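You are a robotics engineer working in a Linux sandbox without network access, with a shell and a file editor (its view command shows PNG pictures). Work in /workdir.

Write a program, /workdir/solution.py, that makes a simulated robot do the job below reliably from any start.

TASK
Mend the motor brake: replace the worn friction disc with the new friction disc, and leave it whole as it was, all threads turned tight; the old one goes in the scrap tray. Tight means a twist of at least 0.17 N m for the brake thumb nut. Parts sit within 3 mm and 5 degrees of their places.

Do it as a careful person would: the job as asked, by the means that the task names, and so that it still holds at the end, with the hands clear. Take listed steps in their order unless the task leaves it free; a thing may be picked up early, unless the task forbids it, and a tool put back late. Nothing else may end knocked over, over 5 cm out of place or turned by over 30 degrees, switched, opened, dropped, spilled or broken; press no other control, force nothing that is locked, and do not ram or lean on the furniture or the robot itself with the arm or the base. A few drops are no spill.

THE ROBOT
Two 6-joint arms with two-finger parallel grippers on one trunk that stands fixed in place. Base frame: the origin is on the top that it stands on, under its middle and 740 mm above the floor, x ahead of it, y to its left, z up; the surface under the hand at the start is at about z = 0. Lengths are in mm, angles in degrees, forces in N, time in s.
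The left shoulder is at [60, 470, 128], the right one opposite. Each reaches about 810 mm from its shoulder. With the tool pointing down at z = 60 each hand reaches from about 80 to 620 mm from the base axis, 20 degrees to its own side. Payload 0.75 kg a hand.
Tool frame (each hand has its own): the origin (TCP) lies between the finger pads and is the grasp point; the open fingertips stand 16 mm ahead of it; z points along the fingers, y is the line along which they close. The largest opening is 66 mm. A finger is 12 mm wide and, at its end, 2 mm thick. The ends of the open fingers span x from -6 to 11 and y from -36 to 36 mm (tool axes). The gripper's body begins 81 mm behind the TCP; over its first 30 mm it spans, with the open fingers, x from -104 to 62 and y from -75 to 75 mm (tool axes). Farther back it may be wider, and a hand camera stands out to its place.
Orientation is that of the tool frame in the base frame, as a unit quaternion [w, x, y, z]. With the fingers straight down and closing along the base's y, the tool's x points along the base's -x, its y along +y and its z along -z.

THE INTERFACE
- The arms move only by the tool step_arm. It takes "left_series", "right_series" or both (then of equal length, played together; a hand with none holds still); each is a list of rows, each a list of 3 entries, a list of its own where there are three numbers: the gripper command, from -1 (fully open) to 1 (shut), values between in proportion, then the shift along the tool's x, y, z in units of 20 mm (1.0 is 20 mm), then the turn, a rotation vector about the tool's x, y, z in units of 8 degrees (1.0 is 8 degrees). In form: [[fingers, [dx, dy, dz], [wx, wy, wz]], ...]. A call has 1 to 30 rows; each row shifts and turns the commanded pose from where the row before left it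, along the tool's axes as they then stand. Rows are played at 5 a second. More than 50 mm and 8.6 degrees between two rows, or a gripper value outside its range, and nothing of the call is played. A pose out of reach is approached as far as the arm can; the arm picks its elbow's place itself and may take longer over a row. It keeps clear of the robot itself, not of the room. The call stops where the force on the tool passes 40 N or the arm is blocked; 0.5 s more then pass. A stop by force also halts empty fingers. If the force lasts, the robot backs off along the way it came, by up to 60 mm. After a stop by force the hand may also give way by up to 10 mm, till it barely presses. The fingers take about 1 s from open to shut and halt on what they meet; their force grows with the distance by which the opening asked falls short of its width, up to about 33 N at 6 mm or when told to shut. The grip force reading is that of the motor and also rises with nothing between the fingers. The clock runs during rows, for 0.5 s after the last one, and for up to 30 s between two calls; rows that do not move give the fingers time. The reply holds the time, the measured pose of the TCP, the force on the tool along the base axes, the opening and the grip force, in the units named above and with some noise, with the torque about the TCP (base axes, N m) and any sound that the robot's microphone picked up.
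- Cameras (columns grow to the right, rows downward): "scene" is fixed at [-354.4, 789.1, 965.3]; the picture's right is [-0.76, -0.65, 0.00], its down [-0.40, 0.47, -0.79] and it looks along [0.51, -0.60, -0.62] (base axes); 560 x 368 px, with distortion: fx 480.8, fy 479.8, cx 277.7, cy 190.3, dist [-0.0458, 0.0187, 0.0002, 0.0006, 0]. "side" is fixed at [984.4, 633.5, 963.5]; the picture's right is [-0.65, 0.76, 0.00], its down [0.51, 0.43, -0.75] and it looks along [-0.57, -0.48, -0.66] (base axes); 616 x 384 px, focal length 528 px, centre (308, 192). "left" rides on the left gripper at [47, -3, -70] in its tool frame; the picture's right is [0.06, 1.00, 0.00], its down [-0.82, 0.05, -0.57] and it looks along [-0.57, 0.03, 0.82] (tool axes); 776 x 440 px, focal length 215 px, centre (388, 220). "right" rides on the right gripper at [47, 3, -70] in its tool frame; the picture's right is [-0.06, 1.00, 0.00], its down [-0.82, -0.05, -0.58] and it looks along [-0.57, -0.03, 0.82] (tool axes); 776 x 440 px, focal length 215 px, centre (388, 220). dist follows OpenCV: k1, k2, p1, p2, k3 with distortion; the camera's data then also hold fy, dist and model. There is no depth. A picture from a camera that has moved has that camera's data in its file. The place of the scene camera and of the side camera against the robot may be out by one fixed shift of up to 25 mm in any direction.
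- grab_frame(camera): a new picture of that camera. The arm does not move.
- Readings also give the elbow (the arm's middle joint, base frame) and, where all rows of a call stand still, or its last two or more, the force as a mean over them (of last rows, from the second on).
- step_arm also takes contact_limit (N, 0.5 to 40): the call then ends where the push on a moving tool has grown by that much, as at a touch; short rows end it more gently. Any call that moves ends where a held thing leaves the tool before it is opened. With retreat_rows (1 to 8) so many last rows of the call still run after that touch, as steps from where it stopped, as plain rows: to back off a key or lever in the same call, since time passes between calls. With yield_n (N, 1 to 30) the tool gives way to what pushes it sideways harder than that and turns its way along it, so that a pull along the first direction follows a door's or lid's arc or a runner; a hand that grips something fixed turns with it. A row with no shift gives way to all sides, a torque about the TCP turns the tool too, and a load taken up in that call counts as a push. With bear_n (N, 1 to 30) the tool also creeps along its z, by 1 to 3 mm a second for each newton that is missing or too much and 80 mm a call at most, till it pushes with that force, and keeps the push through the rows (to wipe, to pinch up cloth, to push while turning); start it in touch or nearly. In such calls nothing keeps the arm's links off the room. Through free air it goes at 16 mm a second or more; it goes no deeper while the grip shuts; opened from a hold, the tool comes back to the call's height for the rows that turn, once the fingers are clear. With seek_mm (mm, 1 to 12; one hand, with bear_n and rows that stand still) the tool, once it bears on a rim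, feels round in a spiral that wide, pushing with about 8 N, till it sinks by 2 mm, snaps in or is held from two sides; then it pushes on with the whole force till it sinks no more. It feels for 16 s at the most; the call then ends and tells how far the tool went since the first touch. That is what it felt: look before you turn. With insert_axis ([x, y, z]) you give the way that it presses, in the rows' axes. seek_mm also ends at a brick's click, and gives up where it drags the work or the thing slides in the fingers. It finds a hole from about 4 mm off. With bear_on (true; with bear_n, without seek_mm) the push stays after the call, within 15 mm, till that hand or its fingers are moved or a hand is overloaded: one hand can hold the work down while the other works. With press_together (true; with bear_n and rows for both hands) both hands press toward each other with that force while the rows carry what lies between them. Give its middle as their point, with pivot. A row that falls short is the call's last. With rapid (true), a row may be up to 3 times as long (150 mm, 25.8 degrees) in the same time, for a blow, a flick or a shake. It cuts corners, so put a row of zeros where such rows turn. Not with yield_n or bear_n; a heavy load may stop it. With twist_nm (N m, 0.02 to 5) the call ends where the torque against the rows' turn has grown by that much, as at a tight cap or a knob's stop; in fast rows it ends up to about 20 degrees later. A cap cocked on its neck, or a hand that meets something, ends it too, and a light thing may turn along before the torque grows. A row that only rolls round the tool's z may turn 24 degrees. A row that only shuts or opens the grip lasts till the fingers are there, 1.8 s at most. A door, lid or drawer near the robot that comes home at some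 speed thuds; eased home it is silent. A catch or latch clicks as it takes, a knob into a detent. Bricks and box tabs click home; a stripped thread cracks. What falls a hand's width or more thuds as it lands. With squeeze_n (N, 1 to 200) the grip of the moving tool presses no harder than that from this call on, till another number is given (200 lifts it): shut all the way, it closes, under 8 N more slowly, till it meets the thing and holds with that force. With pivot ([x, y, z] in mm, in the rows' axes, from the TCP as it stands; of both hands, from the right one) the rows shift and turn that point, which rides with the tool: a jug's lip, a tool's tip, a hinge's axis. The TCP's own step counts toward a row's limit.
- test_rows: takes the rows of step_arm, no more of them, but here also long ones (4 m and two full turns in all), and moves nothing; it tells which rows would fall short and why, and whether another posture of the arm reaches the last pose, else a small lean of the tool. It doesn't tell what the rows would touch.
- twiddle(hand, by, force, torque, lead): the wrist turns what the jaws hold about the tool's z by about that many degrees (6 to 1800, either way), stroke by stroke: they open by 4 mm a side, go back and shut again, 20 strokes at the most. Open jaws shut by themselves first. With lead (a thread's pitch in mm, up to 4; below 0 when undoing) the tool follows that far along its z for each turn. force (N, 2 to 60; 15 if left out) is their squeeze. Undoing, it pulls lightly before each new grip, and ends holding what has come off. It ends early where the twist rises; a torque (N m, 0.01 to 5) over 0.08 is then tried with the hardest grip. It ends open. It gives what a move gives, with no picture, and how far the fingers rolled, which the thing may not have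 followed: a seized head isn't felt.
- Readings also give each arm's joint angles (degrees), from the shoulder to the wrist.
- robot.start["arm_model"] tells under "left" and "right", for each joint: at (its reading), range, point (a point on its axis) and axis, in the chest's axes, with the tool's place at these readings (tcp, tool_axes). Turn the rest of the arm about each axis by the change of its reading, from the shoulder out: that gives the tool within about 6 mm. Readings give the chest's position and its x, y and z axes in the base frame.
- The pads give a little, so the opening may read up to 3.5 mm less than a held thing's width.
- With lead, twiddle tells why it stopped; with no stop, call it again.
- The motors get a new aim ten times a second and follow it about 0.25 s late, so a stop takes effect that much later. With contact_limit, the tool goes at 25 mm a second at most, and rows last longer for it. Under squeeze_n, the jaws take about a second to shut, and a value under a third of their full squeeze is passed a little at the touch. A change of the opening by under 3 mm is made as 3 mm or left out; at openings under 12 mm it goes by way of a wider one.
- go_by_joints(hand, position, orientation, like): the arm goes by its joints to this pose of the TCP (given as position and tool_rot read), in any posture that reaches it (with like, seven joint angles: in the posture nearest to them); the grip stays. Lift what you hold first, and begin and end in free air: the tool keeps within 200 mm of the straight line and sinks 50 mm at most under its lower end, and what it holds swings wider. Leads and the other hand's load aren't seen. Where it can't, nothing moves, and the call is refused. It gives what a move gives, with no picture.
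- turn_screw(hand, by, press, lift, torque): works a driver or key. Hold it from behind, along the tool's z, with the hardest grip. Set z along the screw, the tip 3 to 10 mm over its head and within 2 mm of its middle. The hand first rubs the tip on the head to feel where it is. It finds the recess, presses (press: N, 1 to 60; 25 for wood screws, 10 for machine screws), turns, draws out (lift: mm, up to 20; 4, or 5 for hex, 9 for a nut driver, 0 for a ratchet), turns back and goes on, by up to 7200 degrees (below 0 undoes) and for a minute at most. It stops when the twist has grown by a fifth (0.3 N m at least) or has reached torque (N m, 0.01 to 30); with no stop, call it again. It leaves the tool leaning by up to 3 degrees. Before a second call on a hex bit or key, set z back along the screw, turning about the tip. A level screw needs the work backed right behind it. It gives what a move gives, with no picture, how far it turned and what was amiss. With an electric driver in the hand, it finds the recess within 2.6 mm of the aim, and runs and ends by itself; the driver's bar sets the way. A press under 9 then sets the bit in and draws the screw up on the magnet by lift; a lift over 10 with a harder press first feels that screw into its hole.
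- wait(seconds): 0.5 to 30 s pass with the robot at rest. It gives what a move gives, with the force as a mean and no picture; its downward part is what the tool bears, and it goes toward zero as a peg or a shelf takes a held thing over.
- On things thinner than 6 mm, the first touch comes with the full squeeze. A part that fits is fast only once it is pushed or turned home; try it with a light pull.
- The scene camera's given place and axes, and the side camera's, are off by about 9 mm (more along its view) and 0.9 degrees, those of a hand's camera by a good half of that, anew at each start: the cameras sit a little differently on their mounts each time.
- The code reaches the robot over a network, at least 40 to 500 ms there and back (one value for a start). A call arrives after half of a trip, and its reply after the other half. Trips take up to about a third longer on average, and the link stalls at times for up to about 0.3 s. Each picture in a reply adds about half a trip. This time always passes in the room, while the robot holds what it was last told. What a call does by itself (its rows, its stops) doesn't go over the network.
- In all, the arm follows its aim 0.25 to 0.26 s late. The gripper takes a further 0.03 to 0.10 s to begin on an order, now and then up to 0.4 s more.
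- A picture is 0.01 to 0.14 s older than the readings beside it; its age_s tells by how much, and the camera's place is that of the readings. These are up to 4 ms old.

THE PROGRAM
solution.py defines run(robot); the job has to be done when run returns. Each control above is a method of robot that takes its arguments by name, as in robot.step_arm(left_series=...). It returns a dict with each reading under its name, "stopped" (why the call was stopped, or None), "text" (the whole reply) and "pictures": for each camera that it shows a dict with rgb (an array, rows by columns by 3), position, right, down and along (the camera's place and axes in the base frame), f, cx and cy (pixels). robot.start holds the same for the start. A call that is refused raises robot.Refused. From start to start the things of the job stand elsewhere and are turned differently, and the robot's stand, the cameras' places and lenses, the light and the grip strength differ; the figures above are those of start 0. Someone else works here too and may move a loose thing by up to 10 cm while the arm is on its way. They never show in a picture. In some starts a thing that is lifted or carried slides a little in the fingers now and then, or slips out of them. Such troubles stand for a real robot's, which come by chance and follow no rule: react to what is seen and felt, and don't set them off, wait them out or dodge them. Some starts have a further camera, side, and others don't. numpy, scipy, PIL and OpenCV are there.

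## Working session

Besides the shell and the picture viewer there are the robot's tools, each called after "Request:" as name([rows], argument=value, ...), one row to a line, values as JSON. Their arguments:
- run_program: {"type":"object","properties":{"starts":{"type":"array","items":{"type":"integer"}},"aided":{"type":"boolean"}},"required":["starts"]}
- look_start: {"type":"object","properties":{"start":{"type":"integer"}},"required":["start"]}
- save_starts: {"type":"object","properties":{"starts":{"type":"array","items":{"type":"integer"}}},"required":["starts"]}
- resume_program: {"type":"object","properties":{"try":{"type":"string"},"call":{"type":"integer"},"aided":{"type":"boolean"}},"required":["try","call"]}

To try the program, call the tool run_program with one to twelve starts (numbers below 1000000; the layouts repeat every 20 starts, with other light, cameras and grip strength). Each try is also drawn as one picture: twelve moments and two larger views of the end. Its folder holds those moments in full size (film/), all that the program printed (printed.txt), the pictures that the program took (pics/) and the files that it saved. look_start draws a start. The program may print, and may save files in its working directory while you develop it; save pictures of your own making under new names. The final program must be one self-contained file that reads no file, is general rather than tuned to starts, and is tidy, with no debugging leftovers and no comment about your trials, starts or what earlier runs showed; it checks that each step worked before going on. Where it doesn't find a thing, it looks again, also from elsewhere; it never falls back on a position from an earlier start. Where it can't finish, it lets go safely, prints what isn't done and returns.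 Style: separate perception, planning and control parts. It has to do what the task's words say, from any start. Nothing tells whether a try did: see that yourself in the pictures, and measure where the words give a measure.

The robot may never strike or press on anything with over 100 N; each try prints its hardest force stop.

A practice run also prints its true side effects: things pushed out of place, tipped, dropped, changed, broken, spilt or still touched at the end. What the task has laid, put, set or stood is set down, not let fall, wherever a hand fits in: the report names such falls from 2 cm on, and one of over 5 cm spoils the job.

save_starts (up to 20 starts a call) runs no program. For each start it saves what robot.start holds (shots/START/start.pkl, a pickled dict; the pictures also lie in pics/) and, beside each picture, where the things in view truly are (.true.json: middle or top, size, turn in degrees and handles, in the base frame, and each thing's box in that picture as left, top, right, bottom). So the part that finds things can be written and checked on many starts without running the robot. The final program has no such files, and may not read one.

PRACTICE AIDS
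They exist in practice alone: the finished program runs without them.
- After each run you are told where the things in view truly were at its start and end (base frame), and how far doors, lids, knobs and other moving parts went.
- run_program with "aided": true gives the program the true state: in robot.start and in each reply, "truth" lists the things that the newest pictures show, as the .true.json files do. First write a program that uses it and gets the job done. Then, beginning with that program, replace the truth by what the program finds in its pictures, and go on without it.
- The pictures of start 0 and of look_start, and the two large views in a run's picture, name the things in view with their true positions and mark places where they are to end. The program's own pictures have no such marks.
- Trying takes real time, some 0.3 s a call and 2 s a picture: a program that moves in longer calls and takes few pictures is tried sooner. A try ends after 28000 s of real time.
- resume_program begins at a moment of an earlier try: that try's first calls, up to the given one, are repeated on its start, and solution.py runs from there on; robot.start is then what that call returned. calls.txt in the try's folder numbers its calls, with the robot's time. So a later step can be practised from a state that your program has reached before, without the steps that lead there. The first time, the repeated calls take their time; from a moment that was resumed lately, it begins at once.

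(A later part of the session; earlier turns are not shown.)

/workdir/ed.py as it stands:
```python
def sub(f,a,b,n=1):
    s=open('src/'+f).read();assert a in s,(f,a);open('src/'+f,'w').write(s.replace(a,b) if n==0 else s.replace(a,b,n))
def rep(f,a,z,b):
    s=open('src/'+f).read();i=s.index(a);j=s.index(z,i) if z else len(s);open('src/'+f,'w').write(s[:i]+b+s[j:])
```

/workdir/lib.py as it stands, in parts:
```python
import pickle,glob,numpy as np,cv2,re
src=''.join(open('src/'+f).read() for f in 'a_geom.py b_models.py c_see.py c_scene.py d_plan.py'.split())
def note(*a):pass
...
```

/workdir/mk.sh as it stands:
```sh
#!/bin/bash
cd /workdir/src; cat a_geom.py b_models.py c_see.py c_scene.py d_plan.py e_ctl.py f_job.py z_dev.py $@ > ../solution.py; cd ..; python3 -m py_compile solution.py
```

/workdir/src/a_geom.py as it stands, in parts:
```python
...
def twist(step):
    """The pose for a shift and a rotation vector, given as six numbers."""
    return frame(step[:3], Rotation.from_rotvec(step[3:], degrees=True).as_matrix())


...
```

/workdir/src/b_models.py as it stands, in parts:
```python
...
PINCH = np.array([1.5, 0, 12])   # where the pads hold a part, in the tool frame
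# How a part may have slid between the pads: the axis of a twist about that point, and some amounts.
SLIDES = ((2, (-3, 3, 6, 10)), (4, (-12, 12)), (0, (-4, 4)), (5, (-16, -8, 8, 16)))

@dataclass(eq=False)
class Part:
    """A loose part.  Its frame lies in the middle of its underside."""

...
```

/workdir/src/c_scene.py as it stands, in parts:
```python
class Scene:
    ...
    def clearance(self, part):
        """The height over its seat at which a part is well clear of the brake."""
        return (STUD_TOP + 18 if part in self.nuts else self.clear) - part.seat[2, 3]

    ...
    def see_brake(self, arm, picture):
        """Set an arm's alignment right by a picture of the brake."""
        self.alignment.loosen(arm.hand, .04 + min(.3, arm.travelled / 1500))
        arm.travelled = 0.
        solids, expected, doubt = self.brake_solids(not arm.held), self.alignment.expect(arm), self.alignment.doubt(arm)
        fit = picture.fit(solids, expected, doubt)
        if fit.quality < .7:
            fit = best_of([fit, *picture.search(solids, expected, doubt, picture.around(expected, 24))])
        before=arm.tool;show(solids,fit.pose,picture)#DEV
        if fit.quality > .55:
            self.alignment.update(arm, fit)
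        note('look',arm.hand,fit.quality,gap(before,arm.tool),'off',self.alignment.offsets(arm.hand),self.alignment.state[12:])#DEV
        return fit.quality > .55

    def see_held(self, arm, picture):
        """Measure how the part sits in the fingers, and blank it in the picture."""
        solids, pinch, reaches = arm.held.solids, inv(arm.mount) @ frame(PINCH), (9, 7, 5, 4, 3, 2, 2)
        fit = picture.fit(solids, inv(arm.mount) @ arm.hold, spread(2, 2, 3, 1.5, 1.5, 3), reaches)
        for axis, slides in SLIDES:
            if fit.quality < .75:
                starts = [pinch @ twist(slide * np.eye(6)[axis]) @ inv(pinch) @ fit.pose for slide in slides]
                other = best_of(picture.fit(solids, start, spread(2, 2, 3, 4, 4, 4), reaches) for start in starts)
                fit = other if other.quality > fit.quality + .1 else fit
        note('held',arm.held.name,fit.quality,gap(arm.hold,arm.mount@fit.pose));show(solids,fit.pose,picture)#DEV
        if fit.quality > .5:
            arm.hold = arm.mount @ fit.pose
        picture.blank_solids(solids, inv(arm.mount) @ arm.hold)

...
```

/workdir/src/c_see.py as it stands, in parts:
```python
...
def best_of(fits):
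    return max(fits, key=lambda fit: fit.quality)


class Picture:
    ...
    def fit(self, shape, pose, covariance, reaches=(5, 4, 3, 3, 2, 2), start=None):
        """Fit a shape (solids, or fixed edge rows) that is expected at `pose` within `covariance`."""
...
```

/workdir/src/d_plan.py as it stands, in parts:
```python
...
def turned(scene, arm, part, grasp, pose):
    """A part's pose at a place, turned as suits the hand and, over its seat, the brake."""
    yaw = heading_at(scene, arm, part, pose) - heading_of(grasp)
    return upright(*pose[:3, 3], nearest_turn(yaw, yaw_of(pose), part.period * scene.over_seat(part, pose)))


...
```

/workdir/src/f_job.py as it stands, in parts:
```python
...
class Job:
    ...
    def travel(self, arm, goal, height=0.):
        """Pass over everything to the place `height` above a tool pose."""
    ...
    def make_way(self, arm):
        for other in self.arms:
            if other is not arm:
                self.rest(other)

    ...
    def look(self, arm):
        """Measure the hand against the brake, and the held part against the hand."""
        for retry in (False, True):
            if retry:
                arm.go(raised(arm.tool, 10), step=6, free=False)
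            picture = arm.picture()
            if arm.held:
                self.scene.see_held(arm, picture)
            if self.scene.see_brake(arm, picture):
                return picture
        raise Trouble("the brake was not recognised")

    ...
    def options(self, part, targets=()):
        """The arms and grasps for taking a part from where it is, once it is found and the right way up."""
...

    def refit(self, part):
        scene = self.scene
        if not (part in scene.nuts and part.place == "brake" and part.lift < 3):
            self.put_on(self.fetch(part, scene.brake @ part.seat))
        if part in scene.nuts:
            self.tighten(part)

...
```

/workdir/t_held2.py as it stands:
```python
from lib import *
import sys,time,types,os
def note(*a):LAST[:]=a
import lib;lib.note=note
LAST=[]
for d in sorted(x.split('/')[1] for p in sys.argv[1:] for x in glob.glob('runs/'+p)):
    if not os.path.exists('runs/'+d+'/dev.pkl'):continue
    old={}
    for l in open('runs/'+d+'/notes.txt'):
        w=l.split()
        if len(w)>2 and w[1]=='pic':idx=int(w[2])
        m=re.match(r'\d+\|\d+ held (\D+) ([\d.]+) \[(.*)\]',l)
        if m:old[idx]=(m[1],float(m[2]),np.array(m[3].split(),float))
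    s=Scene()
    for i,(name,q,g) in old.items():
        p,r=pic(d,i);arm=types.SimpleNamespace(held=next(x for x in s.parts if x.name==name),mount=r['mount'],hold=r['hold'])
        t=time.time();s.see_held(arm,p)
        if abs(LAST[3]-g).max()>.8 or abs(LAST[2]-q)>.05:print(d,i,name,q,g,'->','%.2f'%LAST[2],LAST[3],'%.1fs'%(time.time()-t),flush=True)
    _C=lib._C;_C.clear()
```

```bash
cd /workdir; python3 - <<'E'
from ed import *
rep('c_scene.py','''        for axis, slides in SLIDES:''','''                other = best_of''','''        for least, slips in ((.65, SLIDES), (.75 * bool(arm.held.period), SPINS)):
            if fit.quality < least:
                starts = [pinch @ twist(slip) @ inv(pinch) @ fit.pose for slip in slips]
''')
rep('b_models.py','''# How a part may have slid''','''

@dataclass(eq=False)''','''# Twists about that point by which a part may have slipped.
SLIDES = np.array([amount * np.eye(6)[axis]
                   for axis, amounts in ((0, (-4, 4)), (2, (-3, 3, 6, 10)), (4, (-12, 12))) for amount in amounts])
SPINS = np.outer((-16, -8, 8, 16), np.eye(6)[5])
''')
E
python3 t_held2.py '022_*' '018_start119' '019_start108' '019_start109' '019_start114' '018_start112' '017_start40' | grep -v '126 [5-8][0-9] magnet'
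```

```text
017_start40 8 fan 0.58 [-0.59 -0.17 -0.14 -0.59 -1.52  0.09] -> 0.69 [-0.67 -0.12 -0.64 -0.08 -1.48  0.09] 0.1s
017_start40 17 left thumb nut 0.84 [-0.93  0.25  0.81 -0.    0.59  0.  ] -> 0.90 [-1.33  0.26  1.55  0.01  0.71  0.  ] 0.0s
017_start40 30 right thumb nut 0.87 [-0.83 -0.1  -0.78  0.09  0.18 -0.  ] -> 0.90 [-1.46 -0.06  0.25  0.04  0.38 -0.  ] 0.0s
018_start112 14 left thumb nut 0.87 [-0.41  0.14  0.47 -0.14  0.28  0.  ] -> 0.93 [-0.75  0.09  1.2  -0.16  0.42  0.  ] 0.0s
018_start112 19 right thumb nut 0.93 [ 0.9   0.03 -1.93  0.06 -0.21 -0.  ] -> 1.00 [ 0.52  0.03 -1.28  0.08 -0.04 -0.  ] 0.0s
018_start112 64 right thumb nut 0.68 [-0.57 -0.01  4.26  0.17  0.61 -0.  ] -> 0.97 [-0.89 -0.07  5.16  0.25  0.94  0.  ] 0.0s
018_start112 65 right thumb nut 0.77 [-0.17 -0.03  0.68  0.08  0.53  0.  ] -> 1.00 [-0.52 -0.03  1.45  0.08  0.65  0.  ] 0.0s
018_start112 72 left thumb nut 0.83 [ 0.31 -0.05  0.24  0.15 -0.1   0.  ] -> 0.97 [-0.16 -0.    1.46 -0.01  0.45 -0.  ] 0.0s
018_start112 74 left thumb nut 0.77 [-1.83  0.1   2.19 -0.15  1.12  0.  ] -> 0.77 [-2.26  0.07  3.07 -0.13  1.35  0.  ] 0.0s
018_start119 18 right thumb nut 0.93 [ 0.38 -0.11 -1.15 -0.07 -0.01  0.  ] -> 0.86 [-0.27 -0.24 -0.06 -0.03  0.08  0.  ] 0.0s
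018_start119 55 right thumb nut 0.93 [ 0.2  -0.04  0.72 -0.11  0.32  0.  ] -> 0.93 [-0.26 -0.1   1.55 -0.25  0.39 -0.  ] 0.0s
018_start119 56 right thumb nut 0.9 [ 0.25  0.11 -0.41 -0.25 -0.05  0.  ] -> 0.93 [-0.21  0.02  0.46 -0.26  0.    0.  ] 0.0s
018_start119 63 left thumb nut 0.83 [ 0.26  0.1   3.01 -0.47  0.61 -0.  ] -> 0.73 [ 0.18  0.18  2.74 -0.51  0.27 -0.01] 0.0s
018_start119 64 left thumb nut 0.9 [-0.3  -0.01  0.78 -0.14  0.41 -0.  ] -> 0.97 [-0.76  0.01  1.7  -0.17  0.63 -0.  ] 0.0s
018_start119 65 left thumb nut 0.97 [ 0.18  0.04 -0.19 -0.16 -0.1   0.  ] -> 0.97 [-0.23  0.06  0.65 -0.17  0.07  0.  ] 0.0s
018_start119 66 left thumb nut 0.9 [ 0.37  0.05 -0.05 -0.25  0.01  0.  ] -> 0.93 [-0.11  0.1   0.89 -0.27  0.19  0.  ] 0.0s
018_start119 67 left thumb nut 0.93 [ 2.22 -0.    0.99  0.45 16.58 -0.14] -> 0.93 [ 0.36  0.08  3.76  0.42 15.62 -0.12] 0.0s
018_start119 74 fan 0.85 [ 0.33 -0.06 -0.03 -0.2  -0.64 -0.  ] -> 0.79 [ 0.28 -0.07 -0.17 -0.21 -0.38  0.18] 0.0s
019_start108 67 left thumb nut 0.86 [ 1.16  0.06  0.08 -0.6  14.26  0.08] -> 0.90 [-6.99  0.15  7.6  -1.49  1.67  0.05] 0.0s
019_start109 8 fan 0.71 [ 0.04  0.05  0.1   0.32 -0.11 -0.03] -> 0.87 [-0.01  0.03 -0.01  0.29  0.11 -0.01] 0.0s
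019_start109 71 fan 0.76 [-0.03  0.19 -0.42  0.11 -1.05 -0.02] -> 0.86 [-0.11  0.16 -0.77  0.31 -0.55  2.96] 0.0s
019_start109 72 fan 0.75 [-0.   -0.09 -0.06 -0.35  0.06  0.04] -> 0.88 [-0.08 -0.03 -0.39  0.14  0.43  3.  ] 0.0s
019_start114 8 fan 0.81 [-0.39 -0.13 -0.14 -0.16 -0.45 -0.  ] -> 0.87 [-0.42 -0.03 -0.12  0.13 -0.29 -0.2 ] 0.0s
019_start114 78 fan 0.68 [-0.12 -0.41 12.11 -2.14  0.2   0.01] -> 0.78 [ 0.03  0.01 12.69 -0.18 -0.48 -0.36] 0.1s
022_start139 18 right thumb nut 0.8 [ 0.92 -0.42  8.28  1.18  0.01 -0.01] -> 0.87 [-0.02 -0.54  9.49  1.02 -0.81 -0.02] 0.1s
```

```bash
cd /workdir; awk -F'|' '$1>=633 && $1<=660' runs/022_start120/notes.txt | cut -c1-200 | grep -v settle | head -30; awk -F'|' '$1>=681 && $1<=700' runs/022_start121/notes.txt | cut -c1-200 | grep -v settle | head -30; grep -h -A1 'held fan' runs/022_start1{11,17,25,30,32}/notes.txt | cut -c1-120
```

```text
633|1492 pic 68 left [298.87  39.66 145.12]
633|1492 look left 0.80 [-0.   -0.01  0.02 -0.09 -0.    0.02] off [-0.46  0.11 -0.49  1.67 -0.76 -1.32] [298.82  -1.76  -0.03]
633|1492 on brake left thumb nut 0 0.97 1.00 [-0.04  0.61  0.61 -0.38 -0.08 -0.  ]
633|1492 on brake left thumb nut 4 0.97 1.00 [-0.06  0.71  0.86 -0.38 -0.08 -0.  ]
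633|1492 on brake left thumb nut 8 0.21 0.83 [ 0.11  0.02  8.18 -0.01  0.05 -0.  ]
633|1492 check left thumb nut 0.61
633|1492 MARK refit left thumb nut cpu 20
637|1504 pic 69 right [ 452.28 -155.45  107.85]
637|1504   match fan 0 0.91 0.91 [ 0.62  0.74  1.05  0.21 -0.32  0.19]
637|1504 match fan 0.91 0 [ 452.96 -153.69    2.64    0.      0.    -51.  ]
639|1507 pic 70 right [ 453.3  -154.5    62.61]
639|1507   match fan 0 0.91 0.91 [ 0.52 -0.42 -0.17  0.15 -0.35 -0.09]
639|1507   match fan 0 0.91 0.91 [ 0.52 -0.42 -0.18  0.14 -0.35 -0.09]
639|1507   match fan 0 0.91 0.91 [ 0.52 -0.42 -0.17  0.14 -0.36 -0.09]
639|1507 match fan 0.91 0 [ 453.41 -154.14    2.47    0.      0.    -51.09]
644|1517 grip fan 25.00
647|1525 pic 71 right [300.08  -1.84 188.77]
647|1525 held fan 0.75 [-0.3  -0.16 -0.58  0.16 -0.44  0.06]
647|1525 look right 0.23 [ 0.  0.  0. -0.  0. -0.] off [-0.67 -0.91  0.25  2.   -1.06  2.29] [298.82  -1.76  -0.03]
649|1528 pic 72 right [300.43  -1.64 197.54]
649|1528 held fan 0.82 [-0.01  0.01 -0.05  0.08 -0.1  -0.03]
649|1528 look right 0.31 [ 0.  0.  0. -0. -0.  0.] off [-0.67 -0.91  0.25  2.   -1.06  2.29] [298.82  -1.76  -0.03]
649|1528 TROUBLE the brake was not recognised
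649|1528 MARK trouble cpu 21
656|1537 pic 73 right [299.3   -1.46 186.63]
656|1537 held fan 0.78 [ 0.01 -0.04  0.04 -0.1   0.1   0.09]
656|1537 look right 0.14 [ 0.  0.  0. -0. -0. -0.] off [-0.67 -0.91  0.25  2.   -1.06  2.29] [298.82  -1.76  -0.03]
658|1540 pic 74 right [299.74  -1.62 195.19]
658|1540 held fan 0.76 [-0.    0.04  0.    0.04 -0.04 -0.07]
658|1540 look right 0.38 [ 0.  0.  0. -0. -0. -0.] off [-0.67 -0.91  0.25  2.   -1.06  2.29] [298.82  -1.76  -0.03]
681|1515 pic 74 left [296.52  36.12 145.31]
681|1515 look left 0.70 [ 0.09  0.09 -0.1  -0.01 -0.03  0.02] off [-0.38 -0.78  0.73  4.07 -2.31 -7.63] [295.5   -4.41  -0.35]
681|1515 on brake left thumb nut 0 0.89 1.00 [-0.14  0.51  1.23 -0.48 -0.14 -0.  ]
681|1515 on brake left thumb nut 4 0.87 1.00 [-0.15  0.65  1.57 -0.51 -0.16  0.  ]
681|1515 on brake left thumb nut 8 0.26 1.00 [-0.06  0.14  6.3  -0.12 -0.05  0.  ]
681|1515 check left thumb nut 1.23
681|1515 MARK refit left thumb nut cpu 28
685|1526 pic 75 right [ 270.74 -415.88  104.72]
685|1526   match fan 0 0.85 0.85 [-1.93 -0.9  -1.36 -0.13 -0.5  -0.15]
685|1526 match fan 0.85 0 [ 268.41 -416.71   -1.75    0.      0.    -75.43]
687|1529 pic 76 right [ 269.54 -416.74   57.45]
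687|1529   match fan 0 0.90 0.90 [ 0.31  0.46  0.25 -0.09 -0.57  0.03]
687|1529   match fan 0 0.90 0.90 [ 0.3   0.46  0.25 -0.09 -0.58  0.03]
687|1529   match fan 0 0.90 0.90 [ 0.3   0.46  0.25 -0.09 -0.58  0.03]
687|1529   match fan 0 0.90 0.90 [ 0.3   0.46  0.25 -0.09 -0.58  0.03]
687|1529 match fan 0.90 0 [ 268.6  -416.23   -1.51    0.      0.    -75.4 ]
693|1540 grip fan 25.00
697|1553 pic 77 right [297.36  -1.32 188.01]
697|1553 held fan 0.76 [ 0.11 -0.16  0.4   0.45 -0.59  3.64]
697|1553 look right 0.33 [ 0.  0.  0. -0.  0. -0.] off [-1.06 -0.82  0.7   1.19  1.32  5.91] [295.5   -4.41  -0.35]
699|1556 pic 78 right [297.57  -1.18 199.84]
699|1556 held fan 0.78 [-0.   -0.   -0.    0.04  0.05  0.03]
699|1556 look right 0.17 [ 0.  0.  0. -0. -0.  0.] off [-1.06 -0.82  0.7   1.19  1.32  5.91] [295.5   -4.41  -0.35]
699|1556 TROUBLE the brake was not recognised
699|1556 MARK trouble cpu 29
29|50 held fan 0.88 [-0.85  0.03 -0.53 -0.   -0.27  0.09]
29|50 look left 0.92 [ 0.01  0.12 -0.03  0.03  0.   -0.  ] off [-0.51  0.31 -1.03  0.22  0.08 -2.69] [302.15   1.31   0.
--
679|1314 held fan 0.85 [-0.54  0.16  0.05  0.41 -0.52  3.88]
679|1314 look left 1.00 [ 0.17 -0.28  0.14 -0.09 -0.02  0.  ] off [-0.1   0.06 -0.7   0.03 -0.03 -2.48] [299.87   0.7   
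--
681|1316 held fan 0.90 [-0.    0.01  0.01  0.04 -0.08 -0.01]
681|1316 look left 0.98 [ 0.11 -0.04 -0.03 -0.01 -0.02 -0.04] off [-0.1   0.07 -0.71  0.01 -0.04 -2.52] [299.87   0.7   
--
27|56 held fan 0.85 [-0.04 -0.   -0.12  0.4   1.17 -0.27]
27|56 look left 0.95 [-0.07 -0.04 -0.09 -0.01  0.02  0.01] off [-0.67  0.39 -0.96  1.89  0.73  1.18] [247.49  48.9    0.
--
693|1490 held fan 0.89 [-0.28  0.25 -0.3  -0.08 -0.72  0.06]
693|1490 look left 0.95 [-0.35 -0.18 -0.67  0.02  0.1  -0.06] off [ 0.07  0.17 -0.66  1.74  0.47  1.32] [243.33  46.79  
--
695|1492 held fan 0.91 [ 0.   -0.01  0.   -0.   -0.05  0.02]
695|1492 look left 0.93 [ 0.22 -0.08 -0.09 -0.02 -0.03 -0.02] off [ 0.06  0.18 -0.67  1.72  0.43  1.28] [243.33  46.79  
--
26|53 held fan 0.85 [ 0.76 -0.15  0.15  0.35  2.14 -0.77]
26|53 look left 1.00 [ 0.12 -0.01  0.15 -0.02 -0.03  0.01] off [-0.12  0.23 -0.56  0.72  1.53  1.82] [240.32  48.45  -0.
--
647|1399 held fan 0.83 [-0.47  0.12  0.1  -0.17 -0.12 -0.04]
647|1399 look left 0.98 [ 0.18 -0.46 -0.6  -0.05 -0.02 -0.06] off [ 0.14  0.08 -0.38  0.76  1.58  1.85] [237.6   48.46  
--
649|1402 held fan 0.83 [-0.01 -0.01 -0.03 -0.02 -0.06  0.01]
649|1402 look left 0.95 [ 0.05 -0.03 -0.16  0.01  0.    0.  ] off [ 0.14  0.09 -0.37  0.76  1.57  1.85] [237.61  48.46  
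--
28|52 held fan 0.86 [-0.26 -0.05  0.06 -0.17  0.39  0.27]
28|52 look right 1.00 [ 0.1  -0.07 -0.01 -0.01 -0.02 -0.01] off [-0.39  0.77 -1.37 -0.77  2.31  0.04] [297.79 -52.57  -0
--
657|1307 held fan 0.81 [-0.2  -0.27  0.18  0.22 -0.32  0.03]
657|1307 look right 0.93 [-0.47  0.18 -0.29 -0.01  0.09  0.18] off [-0.06  0.36 -0.69 -0.92  2.11  0.58] [295.43 -53.61 
--
659|1308 held fan 0.82 [-0.01  0.02 -0.02  0.03  0.05  0.02]
659|1308 look right 0.96 [ 0.05  0.07 -0.04  0.01 -0.01 -0.  ] off [-0.07  0.36 -0.69 -0.92  2.1   0.58] [295.42 -53.61 
--
32|62 held fan 0.89 [-0.43 -0.03  0.35 -0.03 -0.09  0.03]
32|62 look left 0.96 [ 0.08 -0.01  0.19 -0.02 -0.02 -0.  ] off [-0.44  0.27 -0.55  0.7   3.42  1.08] [237.25  49.55   0.
--
672|1396 held fan 0.89 [-0.36 -0.14  0.05 -0.07 -0.33  0.02]
672|1396 look left 0.93 [ 0.24 -0.16 -0.11 -0.04 -0.04  0.03] off [-0.2  -0.1  -0.06  0.76  3.09  1.09] [235.39  48.93  
--
674|1398 held fan 0.92 [-0.   -0.   -0.05  0.03 -0.04 -0.01]
674|1398 look left 0.90 [ 0.07  0.05 -0.    0.01 -0.01 -0.01] off [-0.2  -0.1  -0.06  0.74  3.09  1.07] [235.39  48.93  
```

```bash
cd /workdir; python3 - <<'E'
from ed import *
sub('b_models.py','(2, (-3, 3, 6, 10))','(2, (-3, 3, 6))')
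sub('c_scene.py','''        if fit.quality < .7:
            fit = best_of([fit''','''        if fit.quality < .7 and arm.held is not self.fan:
            fit = best_of([fit''')
sub('f_job.py','''        """Measure the hand against the brake, and the held part against the hand."""
''','''        """Measure the held part against the hand, and the hand against the brake unless the fan hides it."""
''')
sub('f_job.py','''            if self.scene.see_brake(arm, picture):
                return picture
''','''            if self.scene.see_brake(arm, picture) or arm.held is self.scene.fan:
                return picture
''')
sub('f_job.py','''    def refit(self, part):
        scene = self.scene
''','''    def sight_seat(self, part):
        """Measure the empty hand against the brake, in the posture in which it will bring a part."""
        scene, seat = self.scene, self.scene.brake @ part.seat
        arm, grasp = self.options(part, [seat])[0]
        self.make_way(arm)
        self.travel(arm, turned(scene, arm, part, grasp, seat) @ grasp, scene.clearance(part))
        self.look(arm)

    def refit(self, part):
        scene = self.scene
        if part is scene.fan and part.place != "hand":
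            self.sight_seat(part)
''')
E
cat res.py; python3 res.py 022_start120 633 "j.attempt(j.refit,s.fan);;j.attempt(j.stand_clear)"; ./mk.sh x_res.py
```

```text
# usage: res.py RUN_startS call [code for remaining steps]  -> writes src/x_res.py
import sys,pickle,base64,zlib,glob,numpy as np
d=glob.glob('runs/'+sys.argv[1])[0];D=pickle.load(open(d+'/dev.pkl','rb'));call=int(sys.argv[2]);tag,st=D['marks'][call];print(tag)
if st['table']['left'].shape!=(155,280):st['table']={h:np.zeros((155,280),bool) for h in('left','right')};st['covered']=np.ones((155,280),bool)
b=base64.b85encode(zlib.compress(pickle.dumps((st,D['model'],D['chest'])))).decode()
open('src/x_res.py','w').write(f'''
def MAIN(robot):
    import zlib
    st,model,chest=pickle.loads(zlib.decompress(base64.b85decode({b!r})))
    start=dict(robot.start);start.update(arm_model=model);start['chest position']=chest
    start['pictures']={{h:dict(position=[0,0,0],right=[1,0,0],down=[0,1,0],along=[0,0,1]) for h in('left','right')}}
    for a in st['arms']:
        h=a['hand']
        for k,v in (('position',a['reading'][:3,3]),('tool_rot',np.roll(Rotation.from_matrix(a['reading'][:3,:3]).as_quat(),1)),('ft_force',a['force']),('ft_torque',a['torque']),('width',a['width']),('joint angles',np.insert(a['joints'],2,0))):start.setdefault(h+'_'+k,v)
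    start.setdefault('stopped',None);start.setdefault('text','')
    robot.start=start;j=Job(robot);restore(j,st);s=j.scene;DEV['calls']={call}
    for a in j.arms:
        if a.held and a.width<a.held.width-9:a.held.place,a.held.pose='lost',levelled(a.tool@a.hold);a.held=None
'''+''.join('    '+l+'\n' for l in sys.argv[3].split(';;')))
refit left thumb nut
```

Request:
resume_program(try="022_start120", call=633, aided=true)

```text
start 120: the program ran to its end; ended at 1565 s after 32 calls; force stops 0; side effects: none; picture: runs/023_start120/film.png
truly, at the start (base frame, mm): new friction disc middle [295.0, 200.0, 17.0], turned -76.0 degrees; brake armature middle [295.0, 0.0, 71.0], turned -90.0 degrees; brake magnet middle [295.0, 0.0, 89.0], turned -90.0 degrees; brake thumb nut middle [295.0, 41.0, 109.0], turned -90.0 degrees; brake thumb nut middle [295.0, -41.0, 109.0], turned -90.0 degrees; white brake fan middle [295.0, 0.0, 138.0], turned -90.0 degrees; worn friction disc middle [295.0, 0.0, 63.0], turned -90.0 degrees; scrap top [295.0, -250.0, 5.0], turned -90.0 degrees; scrap tray middle [295.0, -250.0, 18.0], turned -90.0 degrees; brake leaflet middle [513.0, 271.0, 133.0], turned -85.0 degrees
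truly, at the end (base frame, mm): new friction disc middle [295.0, 0.0, 63.0], turned -90.0 degrees; brake armature middle [295.0, -1.0, 71.0], turned -90.0 degrees; brake magnet middle [295.0, -1.0, 89.0], turned -90.0 degrees; brake thumb nut middle [295.0, 41.0, 109.0], turned -140.0 degrees; brake thumb nut middle [295.0, -41.0, 109.0], turned -161.0 degrees; white brake fan middle [295.0, 0.0, 138.0], turned -90.0 degrees; worn friction disc middle [301.0, -252.0, 10.0], turned -132.0 degrees; scrap top [295.0, -250.0, 5.0], turned -90.0 degrees; scrap tray middle [295.0, -250.0, 18.0], turned -90.0 degrees; brake leaflet middle [513.0, 271.0, 133.0], turned -85.0 degrees
```

```bash
cd /workdir; grep -v settle runs/023_start120/notes.txt | cut -c1-150; python3 res.py 022_start121 681 "j.attempt(j.refit,s.fan);;j.attempt(j.stand_clear)"; ./mk.sh x_res.py
```

```text
636|1503 pic 0 right [298.64  -2.88 187.16]
636|1503 look right 0.86 [ 0.02 -0.13  0.27 -0.05 -0.01 -0.1 ] off [-0.66 -0.9   0.19  1.95 -0.97  2.4 ] [298.68  -1.83  -0.04]
639|1509 pic 1 right [ 452.54 -154.34  107.16]
639|1509   match fan 0 0.90 0.90 [ 0.6   0.49  1.02  0.06 -0.26  0.06]
639|1509 match fan 0.90 0 [ 452.95 -153.9     2.62    0.      0.    -51.13]
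641|1512 pic 2 right [ 452.11 -154.15   59.9 ]
641|1512   match fan 0 0.94 0.94 [ 0.68 -0.24  0.35  0.11 -0.35 -0.03]
641|1512   match fan 0 0.93 0.93 [ 0.69 -0.24  0.35  0.12 -0.36 -0.04]
641|1512   match fan 0 0.93 0.93 [ 0.69 -0.24  0.35  0.12 -0.36 -0.04]
641|1512 match fan 0.94 0 [ 453.56 -154.17    2.96    0.      0.    -51.17]
648|1526 grip fan 25.00
651|1534 pic 3 right [298.75  -2.67 190.98]
651|1534 held fan 0.78 [-0.18 -0.18 -0.36  0.19 -0.48  0.01]
651|1534 look right 0.93 [-0.03  0.29 -0.35  0.03  0.01  0.03] off [-0.65 -0.86  0.2   1.98 -1.03  2.37] [298.68  -1.83  -0.04]
653|1536 pic 4 right [299.23  -1.8  175.19]
653|1536 held fan 0.81 [-0.01 -0.02 -0.04  0.   -0.02  0.02]
653|1536 look right 0.88 [ 0.    0.11 -0.14  0.01 -0.    0.02] off [-0.65 -0.84  0.19  1.98 -1.05  2.35] [298.69  -1.83  -0.04]
654|1539 align 18.00 [-0.09  0.35  0.47  0.51 -0.17 -0.21] [ -5.7 -11.8  -6. ]
655|1542 press 0.00 15.00 [ 0.53  0.41 14.49 -1.01  0.42  0.21] [-0.3  0.4  4.1]
657|1547 seated [ 0.44  0.78  1.68 -0.15  0.28  0.1 ] [-2.7 -4.1 11.9]
658|1549 snap 10 [ 0.55  0.74  1.61 -0.14  0.37  0.07] [-3.8 -7.  16.7]
659|1551 TEXT heard: snap
659|1551 snap 14 [ 0.26  0.57  0.77 -0.47  0.55  0.11] [-11.2 -18.1  18. ]
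664|1558 pic 5 right [299.89  -0.58 186.79]
664|1558 look right 0.86 [ 0.26 -0.28 -0.63 -0.05  0.08 -0.05] off [-0.71 -0.82  0.27  2.03 -1.07  2.35] [298.82  -1.76  -0.03]
664|1558 on brake fan 0.00 0.91 1.00 [-0.03  0.06  0.09  0.02 -0.05  0.18]
664|1558 on brake fan 4.00 0.91 1.00 [-0.03  0.06  0.1   0.02 -0.05  0.18]
664|1558 on brake fan 8.00 0.90 1.00 [-0.03  0.06  0.11  0.02 -0.05  0.18]
664|1558 check fan 0.09
664|1558 MARK refit fan cpu 2
665|1564 MARK stand_clear  cpu 2
refit left thumb nut
```

Request:
resume_program(try="022_start121", call=681, aided=true)

```text
start 121: the program ran to its end; ended at 1594 s after 34 calls; force stops 0; side effects: none; picture: runs/024_start121/film.png
truly, at the start (base frame, mm): new friction disc middle [300.0, 201.0, 17.0], turned -71.0 degrees; brake armature middle [295.0, 0.0, 71.0], turned -90.0 degrees; brake magnet middle [295.0, 0.0, 89.0], turned -90.0 degrees; brake thumb nut middle [295.0, 41.0, 109.0], turned -90.0 degrees; brake thumb nut middle [295.0, -41.0, 109.0], turned -90.0 degrees; white brake fan middle [295.0, 0.0, 138.0], turned -90.0 degrees; worn friction disc middle [295.0, 0.0, 63.0], turned -90.0 degrees; scrap top [295.0, -250.0, 5.0], turned -90.0 degrees; scrap tray middle [295.0, -250.0, 18.0], turned -90.0 degrees; brake leaflet middle [519.0, 102.0, 133.0], turned -95.0 degrees
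truly, at the end (base frame, mm): new friction disc middle [295.0, 0.0, 63.0], turned -92.0 degrees; brake armature middle [295.0, -1.0, 71.0], turned -90.0 degrees; brake magnet middle [295.0, 0.0, 89.0], turned -90.0 degrees; brake thumb nut middle [295.0, 41.0, 109.0], turned 173.0 degrees; brake thumb nut middle [295.0, -41.0, 109.0], turned -145.0 degrees; white brake fan middle [295.0, 0.0, 138.0], turned -90.0 degrees; worn friction disc middle [301.0, -253.0, 10.0], turned -138.0 degrees; scrap top [295.0, -250.0, 5.0], turned -90.0 degrees; scrap tray middle [295.0, -250.0, 18.0], turned -90.0 degrees; brake leaflet middle [519.0, 102.0, 133.0], turned -95.0 degrees
```

```bash
cd /workdir; ./mk.sh; cat sm.sh ev.sh
```

```text
#!/bin/bash
for d in /workdir/runs/$1_*; do echo == $(basename $d); grep  "TROUBLE\|STOPPED\|TEXT\|Error\|twists\|tight \|check\|fast" $d/notes.txt | grep -v "MARK\|heard: pop" | cut -c1-150; tail -1 $d/notes.txt | cut -c1-100; done
#!/bin/bash
# ev.sh RUN_startS : compact event list
grep "INJECTED\|TROUBLE\|GONE\|[0-9] match\|MARK [^t]\|TEXT.*thud" runs/$1/notes.txt | awk '{ if ($2=="match"){q=0;for(i=3;i<=NF;i++) if($i ~ /^[01]\.[0-9][0-9]$/){q=$i;break}; if(q<0.56) next}; print}' | sed 's/thumb nut/nut/; s/  */ /g; s/(the readings.*//; s/ cpu.*//' | cut -c1-120
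```

Request:
run_program(starts=[140,141,142,143,144,145,146,148,149,150,153,154], aided=true)

```text
start 140: the program ran to its end; ended at 1718 s after 818 calls; force stops 0; side effects: bk nut on the floor; picture: runs/025_start140/film.png
truly, at the start (base frame, mm): new friction disc middle [295.0, 200.0, 17.0], turned -76.0 degrees; brake armature middle [295.0, 0.0, 71.0], turned -90.0 degrees; brake magnet middle [295.0, 0.0, 89.0], turned -90.0 degrees; brake thumb nut middle [295.0, 41.0, 109.0], turned -90.0 degrees; brake thumb nut middle [295.0, -41.0, 109.0], turned -90.0 degrees; white brake fan middle [295.0, 0.0, 138.0], turned -90.0 degrees; worn friction disc middle [295.0, 0.0, 63.0], turned -90.0 degrees; scrap top [295.0, -250.0, 5.0], turned -90.0 degrees; scrap tray middle [295.0, -250.0, 18.0], turned -90.0 degrees; brake leaflet middle [513.0, 271.0, 133.0], turned -85.0 degrees
truly, at the end (base frame, mm): new friction disc middle [295.0, 0.0, 63.0], turned -90.0 degrees; brake armature middle [295.0, -1.0, 71.0], turned -90.0 degrees; brake magnet middle [295.0, -1.0, 89.0], turned -90.0 degrees; brake thumb nut middle [-36.0, 284.0, -728.0], turned -120.0 degrees; brake thumb nut middle [295.0, -41.0, 109.0], turned -166.0 degrees; white brake fan middle [445.0, -146.0, 16.0], turned -140.0 degrees; worn friction disc middle [302.0, -251.0, 10.0], turned -138.0 degrees; scrap top [296.0, -249.0, 5.0], turned -90.0 degrees; scrap tray middle [296.0, -249.0, 18.0], turned -90.0 degrees; brake leaflet middle [616.0, 257.0, 133.0], turned -107.0 degrees
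Trouble: the left thumb nut has left the fingers.
Trouble: the left thumb nut is not where it was.
Trouble: the left thumb nut was not found.
Trouble: the left thumb nut was not found.
Trouble: the left thumb nut was not found.
Trouble: the left thumb nut was not found.
Trouble: the left thumb nut was not found.
Trouble: the left thumb nut is not where it was.
Trouble: the left thumb nut was not found.
Trouble: the left thumb nut was not found.
Trouble: the left thumb nut was not found.
Trouble: the left thumb nut was not found.
Not done: fit the left thumb nut; fit the fan.

start 141: the program ran to its end; ended at 1408 s after 662 calls; force stops 0; side effects: none; picture: runs/025_start141/film.png
truly, at the start (base frame, mm): new friction disc middle [300.0, 201.0, 17.0], turned -71.0 degrees; brake armature middle [295.0, 0.0, 71.0], turned -90.0 degrees; brake magnet middle [295.0, 0.0, 89.0], turned -90.0 degrees; brake thumb nut middle [295.0, 41.0, 109.0], turned -90.0 degrees; brake thumb nut middle [295.0, -41.0, 109.0], turned -90.0 degrees; white brake fan middle [295.0, 0.0, 138.0], turned -90.0 degrees; worn friction disc middle [295.0, 0.0, 63.0], turned -90.0 degrees; scrap top [295.0, -250.0, 5.0], turned -90.0 degrees; scrap tray middle [295.0, -250.0, 18.0], turned -90.0 degrees; brake leaflet middle [519.0, 102.0, 133.0], turned -95.0 degrees
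truly, at the end (base frame, mm): new friction disc middle [295.0, 0.0, 63.0], turned -90.0 degrees; brake armature middle [295.0, -1.0, 71.0], turned -90.0 degrees; brake magnet middle [295.0, 0.0, 89.0], turned -90.0 degrees; brake thumb nut middle [295.0, 41.0, 109.0], turned -133.0 degrees; brake thumb nut middle [295.0, -41.0, 109.0], turned -130.0 degrees; white brake fan middle [295.0, 0.0, 138.0], turned -90.0 degrees; worn friction disc middle [293.0, -245.0, 10.0], turned -136.0 degrees; scrap top [295.0, -250.0, 5.0], turned -90.0 degrees; scrap tray middle [295.0, -250.0, 18.0], turned -90.0 degrees; brake leaflet middle [519.0, 102.0, 133.0], turned -95.0 degrees
Trouble: the right thumb nut is not where it was.

start 142: the program ran to its end; ended at 1421 s after 677 calls; force stops 0; side effects: none; picture: runs/025_start142/film.png
truly, at the start (base frame, mm): new friction disc middle [245.0, 200.0, 17.0], turned -76.0 degrees; brake armature middle [245.0, 0.0, 71.0], turned -90.0 degrees; brake magnet middle [245.0, 0.0, 89.0], turned -90.0 degrees; brake thumb nut middle [245.0, 41.0, 109.0], turned -90.0 degrees; brake thumb nut middle [245.0, -41.0, 109.0], turned -90.0 degrees; white brake fan middle [245.0, 0.0, 138.0], turned -90.0 degrees; worn friction disc middle [245.0, 0.0, 63.0], turned -90.0 degrees; scrap top [245.0, -250.0, 5.0], turned -90.0 degrees; scrap tray middle [245.0, -250.0, 18.0], turned -90.0 degrees; brake leaflet middle [503.0, 243.0, 133.0], turned -105.0 degrees
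truly, at the end (base frame, mm): new friction disc middle [245.0, 0.0, 63.0], turned -90.0 degrees; brake armature middle [245.0, -1.0, 71.0], turned -90.0 degrees; brake magnet middle [245.0, -1.0, 89.0], turned -90.0 degrees; brake thumb nut middle [245.0, -41.0, 109.0], turned -106.0 degrees; white brake fan middle [245.0, 0.0, 138.0], turned -90.0 degrees; worn friction disc middle [244.0, -245.0, 10.0], turned -129.0 degrees; scrap top [245.0, -250.0, 5.0], turned -90.0 degrees; scrap tray middle [245.0, -250.0, 18.0], turned -90.0 degrees; brake leaflet middle [503.0, 243.0, 133.0], turned -105.0 degrees

start 143: the program ran to its end; ended at 1326 s after 692 calls; force stops 0; side effects: none; picture: runs/025_start143/film.png
truly, at the start (base frame, mm): new friction disc middle [295.0, 200.0, 17.0], turned -76.0 degrees; brake armature middle [295.0, 0.0, 71.0], turned -90.0 degrees; brake magnet middle [295.0, 0.0, 89.0], turned -90.0 degrees; brake thumb nut middle [295.0, 41.0, 109.0], turned -90.0 degrees; brake thumb nut middle [295.0, -41.0, 109.0], turned -90.0 degrees; white brake fan middle [295.0, 0.0, 138.0], turned -90.0 degrees; scrap top [295.0, -250.0, 5.0], turned -90.0 degrees; scrap tray middle [295.0, -250.0, 18.0], turned -90.0 degrees; brake leaflet middle [629.0, 117.0, 133.0], turned -79.0 degrees
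truly, at the end (base frame, mm): new friction disc middle [295.0, 0.0, 63.0], turned -90.0 degrees; brake armature middle [296.0, 0.0, 71.0], turned -90.0 degrees; brake magnet middle [295.0, 0.0, 89.0], turned -90.0 degrees; brake thumb nut middle [295.0, 41.0, 109.0], turned -133.0 degrees; brake thumb nut middle [295.0, -41.0, 109.0], turned -116.0 degrees; white brake fan middle [295.0, 0.0, 138.0], turned -90.0 degrees; worn friction disc middle [292.0, -245.0, 10.0], turned -136.0 degrees; scrap top [294.0, -248.0, 5.0], turned -90.0 degrees; scrap tray middle [294.0, -248.0, 18.0], turned -90.0 degrees

start 144: the program ran to its end; ended at 1292 s after 664 calls; force stops 0; side effects: none; picture: runs/025_start144/film.png
truly, at the start (base frame, mm): new friction disc middle [297.0, 198.0, 17.0], turned -76.0 degrees; brake armature middle [295.0, 0.0, 71.0], turned -90.0 degrees; brake magnet middle [295.0, 0.0, 89.0], turned -90.0 degrees; brake thumb nut middle [295.0, 41.0, 109.0], turned -90.0 degrees; brake thumb nut middle [295.0, -41.0, 109.0], turned -90.0 degrees; white brake fan middle [295.0, 0.0, 138.0], turned -90.0 degrees; worn friction disc middle [295.0, 0.0, 63.0], turned -90.0 degrees; scrap top [295.0, -250.0, 5.0], turned -90.0 degrees; scrap tray middle [295.0, -250.0, 18.0], turned -90.0 degrees; brake leaflet middle [542.0, 255.0, 133.0], turned -89.0 degrees
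truly, at the end (base frame, mm): new friction disc middle [295.0, 0.0, 63.0], turned -90.0 degrees; brake armature middle [295.0, 0.0, 71.0], turned -90.0 degrees; brake magnet middle [295.0, 0.0, 89.0], turned -90.0 degrees; brake thumb nut middle [295.0, 41.0, 109.0], turned -172.0 degrees; brake thumb nut middle [295.0, -41.0, 109.0], turned -113.0 degrees; white brake fan middle [295.0, 0.0, 138.0], turned -90.0 degrees; worn friction disc middle [303.0, -255.0, 10.0], turned -138.0 degrees; scrap top [298.0, -253.0, 5.0], turned -90.0 degrees; scrap tray middle [298.0, -253.0, 18.0], turned -90.0 degrees; brake leaflet middle [542.0, 255.0, 133.0], turned -89.0 degrees

start 145: the program ran to its end; ended at 1331 s after 671 calls; force stops 0; side effects: none; picture: runs/025_start145/film.png
truly, at the start (base frame, mm): new friction disc middle [242.0, 249.0, 17.0], turned -75.0 degrees; brake armature middle [245.0, 50.0, 71.0], turned -90.0 degrees; brake magnet middle [245.0, 50.0, 89.0], turned -90.0 degrees; brake thumb nut middle [245.0, 91.0, 109.0], turned -90.0 degrees; brake thumb nut middle [245.0, 9.0, 109.0], turned -90.0 degrees; white brake fan middle [245.0, 50.0, 138.0], turned -90.0 degrees; worn friction disc middle [245.0, 50.0, 63.0], turned -90.0 degrees; scrap top [245.0, -200.0, 5.0], turned -90.0 degrees; scrap tray middle [245.0, -200.0, 18.0], turned -90.0 degrees; brake leaflet middle [540.0, 161.0, 133.0], turned -110.0 degrees
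truly, at the end (base frame, mm): new friction disc middle [245.0, 50.0, 63.0], turned -90.0 degrees; brake armature middle [245.0, 51.0, 71.0], turned -90.0 degrees; brake magnet middle [245.0, 51.0, 89.0], turned -90.0 degrees; brake thumb nut middle [245.0, 91.0, 109.0], turned -159.0 degrees; brake thumb nut middle [245.0, 9.0, 109.0], turned -108.0 degrees; white brake fan middle [245.0, 50.0, 138.0], turned -90.0 degrees; worn friction disc middle [242.0, -192.0, 10.0], turned -122.0 degrees; scrap top [245.0, -200.0, 5.0], turned -90.0 degrees; scrap tray middle [245.0, -200.0, 18.0], turned -90.0 degrees; brake leaflet middle [540.0, 161.0, 133.0], turned -110.0 degrees

start 146: the program ran to its end; ended at 1330 s after 663 calls; force stops 0; side effects: none; picture: runs/025_start146/film.png
truly, at the start (base frame, mm): new friction disc middle [301.0, 147.0, 17.0], turned -75.0 degrees; brake armature middle [295.0, -50.0, 71.0], turned -90.0 degrees; brake magnet middle [295.0, -50.0, 89.0], turned -90.0 degrees; brake thumb nut middle [295.0, -9.0, 109.0], turned -90.0 degrees; brake thumb nut middle [295.0, -91.0, 109.0], turned -90.0 degrees; white brake fan middle [295.0, -50.0, 138.0], turned -90.0 degrees; worn friction disc middle [295.0, -50.0, 63.0], turned -90.0 degrees; scrap top [295.0, -300.0, 5.0], turned -90.0 degrees; scrap tray middle [295.0, -300.0, 18.0], turned -90.0 degrees; brake leaflet middle [507.0, 184.0, 133.0], turned -96.0 degrees
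truly, at the end (base frame, mm): new friction disc middle [295.0, -50.0, 63.0], turned -90.0 degrees; brake armature middle [295.0, -50.0, 71.0], turned -90.0 degrees; brake magnet middle [295.0, -50.0, 89.0], turned -90.0 degrees; brake thumb nut middle [295.0, -91.0, 109.0], turned -101.0 degrees; white brake fan middle [295.0, -50.0, 138.0], turned -90.0 degrees; worn friction disc middle [300.0, -301.0, 10.0], turned -145.0 degrees; scrap top [295.0, -300.0, 5.0], turned -90.0 degrees; scrap tray middle [295.0, -300.0, 18.0], turned -90.0 degrees; brake leaflet middle [507.0, 184.0, 133.0], turned -96.0 degrees

start 148: the program ran to its end; ended at 492 s after 300 calls; force stops 0; side effects: none; picture: runs/025_start148/film.png
truly, at the start (base frame, mm): new friction disc middle [294.0, 153.0, 17.0], turned -75.0 degrees; brake armature middle [295.0, -50.0, 71.0], turned -90.0 degrees; brake magnet middle [295.0, -50.0, 89.0], turned -90.0 degrees; brake thumb nut middle [295.0, -9.0, 109.0], turned -90.0 degrees; brake thumb nut middle [295.0, -91.0, 109.0], turned -90.0 degrees; white brake fan middle [295.0, -50.0, 138.0], turned -90.0 degrees; worn friction disc middle [295.0, -50.0, 63.0], turned -90.0 degrees; scrap top [295.0, -300.0, 5.0], turned -90.0 degrees; scrap tray middle [295.0, -300.0, 18.0], turned -90.0 degrees
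truly, at the end (base frame, mm): new friction disc middle [294.0, 153.0, 17.0], turned -75.0 degrees; brake armature middle [295.0, -50.0, 71.0], turned -90.0 degrees; brake magnet middle [295.0, -50.0, 89.0], turned -90.0 degrees; brake thumb nut middle [295.0, -9.0, 109.0], turned -90.0 degrees; brake thumb nut middle [295.0, -91.0, 109.0], turned -90.0 degrees; white brake fan middle [418.0, -95.0, 37.0], turned -61.0 degrees; worn friction disc middle [295.0, -50.0, 63.0], turned -90.0 degrees; scrap top [295.0, -300.0, 5.0], turned -90.0 degrees; scrap tray middle [295.0, -300.0, 18.0], turned -90.0 degrees
Trouble: the fan has left the fingers.
Trouble: the fan was not found.
Trouble: the fan is not where it was.
Trouble: the fan is not where it was.
Trouble: the fan was not found.
Trouble: the fan was not found.
Trouble: the fan was not found.
Trouble: the fan was not found.
Trouble: the fan was not found.
Trouble: the fan is not where it was.
Trouble: the fan is not where it was.
Trouble: the fan was not found.
Not done: take off the fan; take off the left thumb nut; take off the right thumb nut; take off the magnet; take off the armature; put the worn disc in the scrap tray; fit the new disc; fit the armature; fit the magnet; fit the right thumb nut; fit the left thumb nut; fit the fan.

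start 149: the program ran to its end; ended at 1495 s after 717 calls; force stops 0; side effects: none; picture: runs/025_start149/film.png
truly, at the start (base frame, mm): new friction disc middle [292.0, 203.0, 17.0], turned -74.0 degrees; brake armature middle [295.0, 0.0, 71.0], turned -90.0 degrees; brake magnet middle [295.0, 0.0, 89.0], turned -90.0 degrees; brake thumb nut middle [295.0, 41.0, 109.0], turned -90.0 degrees; brake thumb nut middle [295.0, -41.0, 109.0], turned -90.0 degrees; white brake fan middle [295.0, 0.0, 138.0], turned -90.0 degrees; worn friction disc middle [295.0, 0.0, 63.0], turned -90.0 degrees; scrap top [295.0, -250.0, 5.0], turned -90.0 degrees; scrap tray middle [295.0, -250.0, 18.0], turned -90.0 degrees; brake leaflet middle [601.0, 167.0, 133.0], turned -73.0 degrees
truly, at the end (base frame, mm): new friction disc middle [295.0, 0.0, 63.0], turned -90.0 degrees; brake armature middle [295.0, 0.0, 71.0], turned -90.0 degrees; brake magnet middle [295.0, 0.0, 89.0], turned -90.0 degrees; brake thumb nut middle [295.0, 41.0, 109.0], turned 153.0 degrees; brake thumb nut middle [295.0, -41.0, 109.0], turned -86.0 degrees; white brake fan middle [295.0, 0.0, 138.0], turned -90.0 degrees; worn friction disc middle [293.0, -244.0, 10.0], turned -137.0 degrees; scrap top [295.0, -250.0, 5.0], turned -90.0 degrees; scrap tray middle [295.0, -250.0, 18.0], turned -90.0 degrees
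Trouble: the left thumb nut is not where it was.

start 150: the program ran to its end; ended at 1519 s after 679 calls; force stops 0; side effects: none; picture: runs/025_start150/film.png
truly, at the start (base frame, mm): new friction disc middle [292.0, 145.0, 17.0], turned -78.0 degrees; brake armature middle [295.0, -50.0, 71.0], turned -90.0 degrees; brake magnet middle [295.0, -50.0, 89.0], turned -90.0 degrees; brake thumb nut middle [295.0, -9.0, 109.0], turned -90.0 degrees; brake thumb nut middle [295.0, -91.0, 109.0], turned -90.0 degrees; white brake fan middle [295.0, -50.0, 138.0], turned -90.0 degrees; worn friction disc middle [295.0, -50.0, 63.0], turned -90.0 degrees; scrap top [295.0, -300.0, 5.0], turned -90.0 degrees; scrap tray middle [295.0, -300.0, 18.0], turned -90.0 degrees; brake leaflet middle [493.0, 121.0, 133.0], turned -89.0 degrees
truly, at the end (base frame, mm): new friction disc middle [295.0, -50.0, 63.0], turned -149.0 degrees; brake armature middle [295.0, -50.0, 71.0], turned -90.0 degrees; brake magnet middle [295.0, -50.0, 89.0], turned -90.0 degrees; brake thumb nut middle [295.0, -9.0, 109.0], turned -171.0 degrees; brake thumb nut middle [295.0, -91.0, 109.0], turned -102.0 degrees; white brake fan middle [295.0, -50.0, 138.0], turned -90.0 degrees; worn friction disc middle [301.0, -302.0, 10.0], turned -145.0 degrees; scrap top [295.0, -300.0, 5.0], turned -90.0 degrees; scrap tray middle [295.0, -300.0, 18.0], turned -90.0 degrees; brake leaflet middle [493.0, 121.0, 133.0], turned -89.0 degrees

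start 153: the program ran to its end; ended at 1372 s after 647 calls; force stops 0; side effects: none; picture: runs/025_start153/film.png
truly, at the start (base frame, mm): new friction disc middle [295.0, 200.0, 17.0], turned -76.0 degrees; brake armature middle [295.0, 0.0, 71.0], turned -90.0 degrees; brake magnet middle [295.0, 0.0, 89.0], turned -90.0 degrees; brake thumb nut middle [295.0, 41.0, 109.0], turned -90.0 degrees; brake thumb nut middle [295.0, -41.0, 109.0], turned -90.0 degrees; white brake fan middle [295.0, 0.0, 138.0], turned -90.0 degrees; worn friction disc middle [295.0, 0.0, 63.0], turned -90.0 degrees; scrap top [295.0, -250.0, 5.0], turned -90.0 degrees; scrap tray middle [295.0, -250.0, 18.0], turned -90.0 degrees; brake leaflet middle [574.0, 75.0, 133.0], turned -85.0 degrees
truly, at the end (base frame, mm): new friction disc middle [295.0, 0.0, 63.0], turned -90.0 degrees; brake armature middle [295.0, 0.0, 71.0], turned -90.0 degrees; brake magnet middle [295.0, -1.0, 89.0], turned -90.0 degrees; brake thumb nut middle [295.0, 41.0, 109.0], turned -134.0 degrees; brake thumb nut middle [295.0, -41.0, 109.0], turned -116.0 degrees; white brake fan middle [295.0, 0.0, 138.0], turned -90.0 degrees; worn friction disc middle [291.0, -243.0, 10.0], turned -137.0 degrees; scrap top [293.0, -247.0, 5.0], turned -90.0 degrees; scrap tray middle [293.0, -247.0, 18.0], turned -90.0 degrees

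start 154: the program ran to its end; ended at 1468 s after 692 calls; force stops 0; side effects: none; picture: runs/025_start154/film.png
truly, at the start (base frame, mm): new friction disc middle [295.0, 150.0, 17.0], turned -76.0 degrees; brake armature middle [295.0, -50.0, 71.0], turned -90.0 degrees; brake magnet middle [295.0, -50.0, 89.0], turned -90.0 degrees; brake thumb nut middle [295.0, -9.0, 109.0], turned -90.0 degrees; brake thumb nut middle [295.0, -91.0, 109.0], turned -90.0 degrees; white brake fan middle [295.0, -50.0, 138.0], turned -90.0 degrees; worn friction disc middle [295.0, -50.0, 63.0], turned -90.0 degrees; scrap top [295.0, -300.0, 5.0], turned -90.0 degrees; scrap tray middle [295.0, -300.0, 18.0], turned -90.0 degrees; brake leaflet middle [582.0, -5.0, 133.0], turned -94.0 degrees
truly, at the end (base frame, mm): new friction disc middle [295.0, -50.0, 63.0], turned -31.0 degrees; brake armature middle [295.0, -50.0, 71.0], turned -91.0 degrees; brake magnet middle [295.0, -50.0, 89.0], turned -90.0 degrees; brake thumb nut middle [295.0, -9.0, 109.0], turned 177.0 degrees; brake thumb nut middle [295.0, -91.0, 109.0], turned -125.0 degrees; white brake fan middle [295.0, -50.0, 138.0], turned -90.0 degrees; worn friction disc middle [293.0, -295.0, 10.0], turned -145.0 degrees; scrap top [295.0, -300.0, 5.0], turned -90.0 degrees; scrap tray middle [295.0, -300.0, 18.0], turned -90.0 degrees
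```

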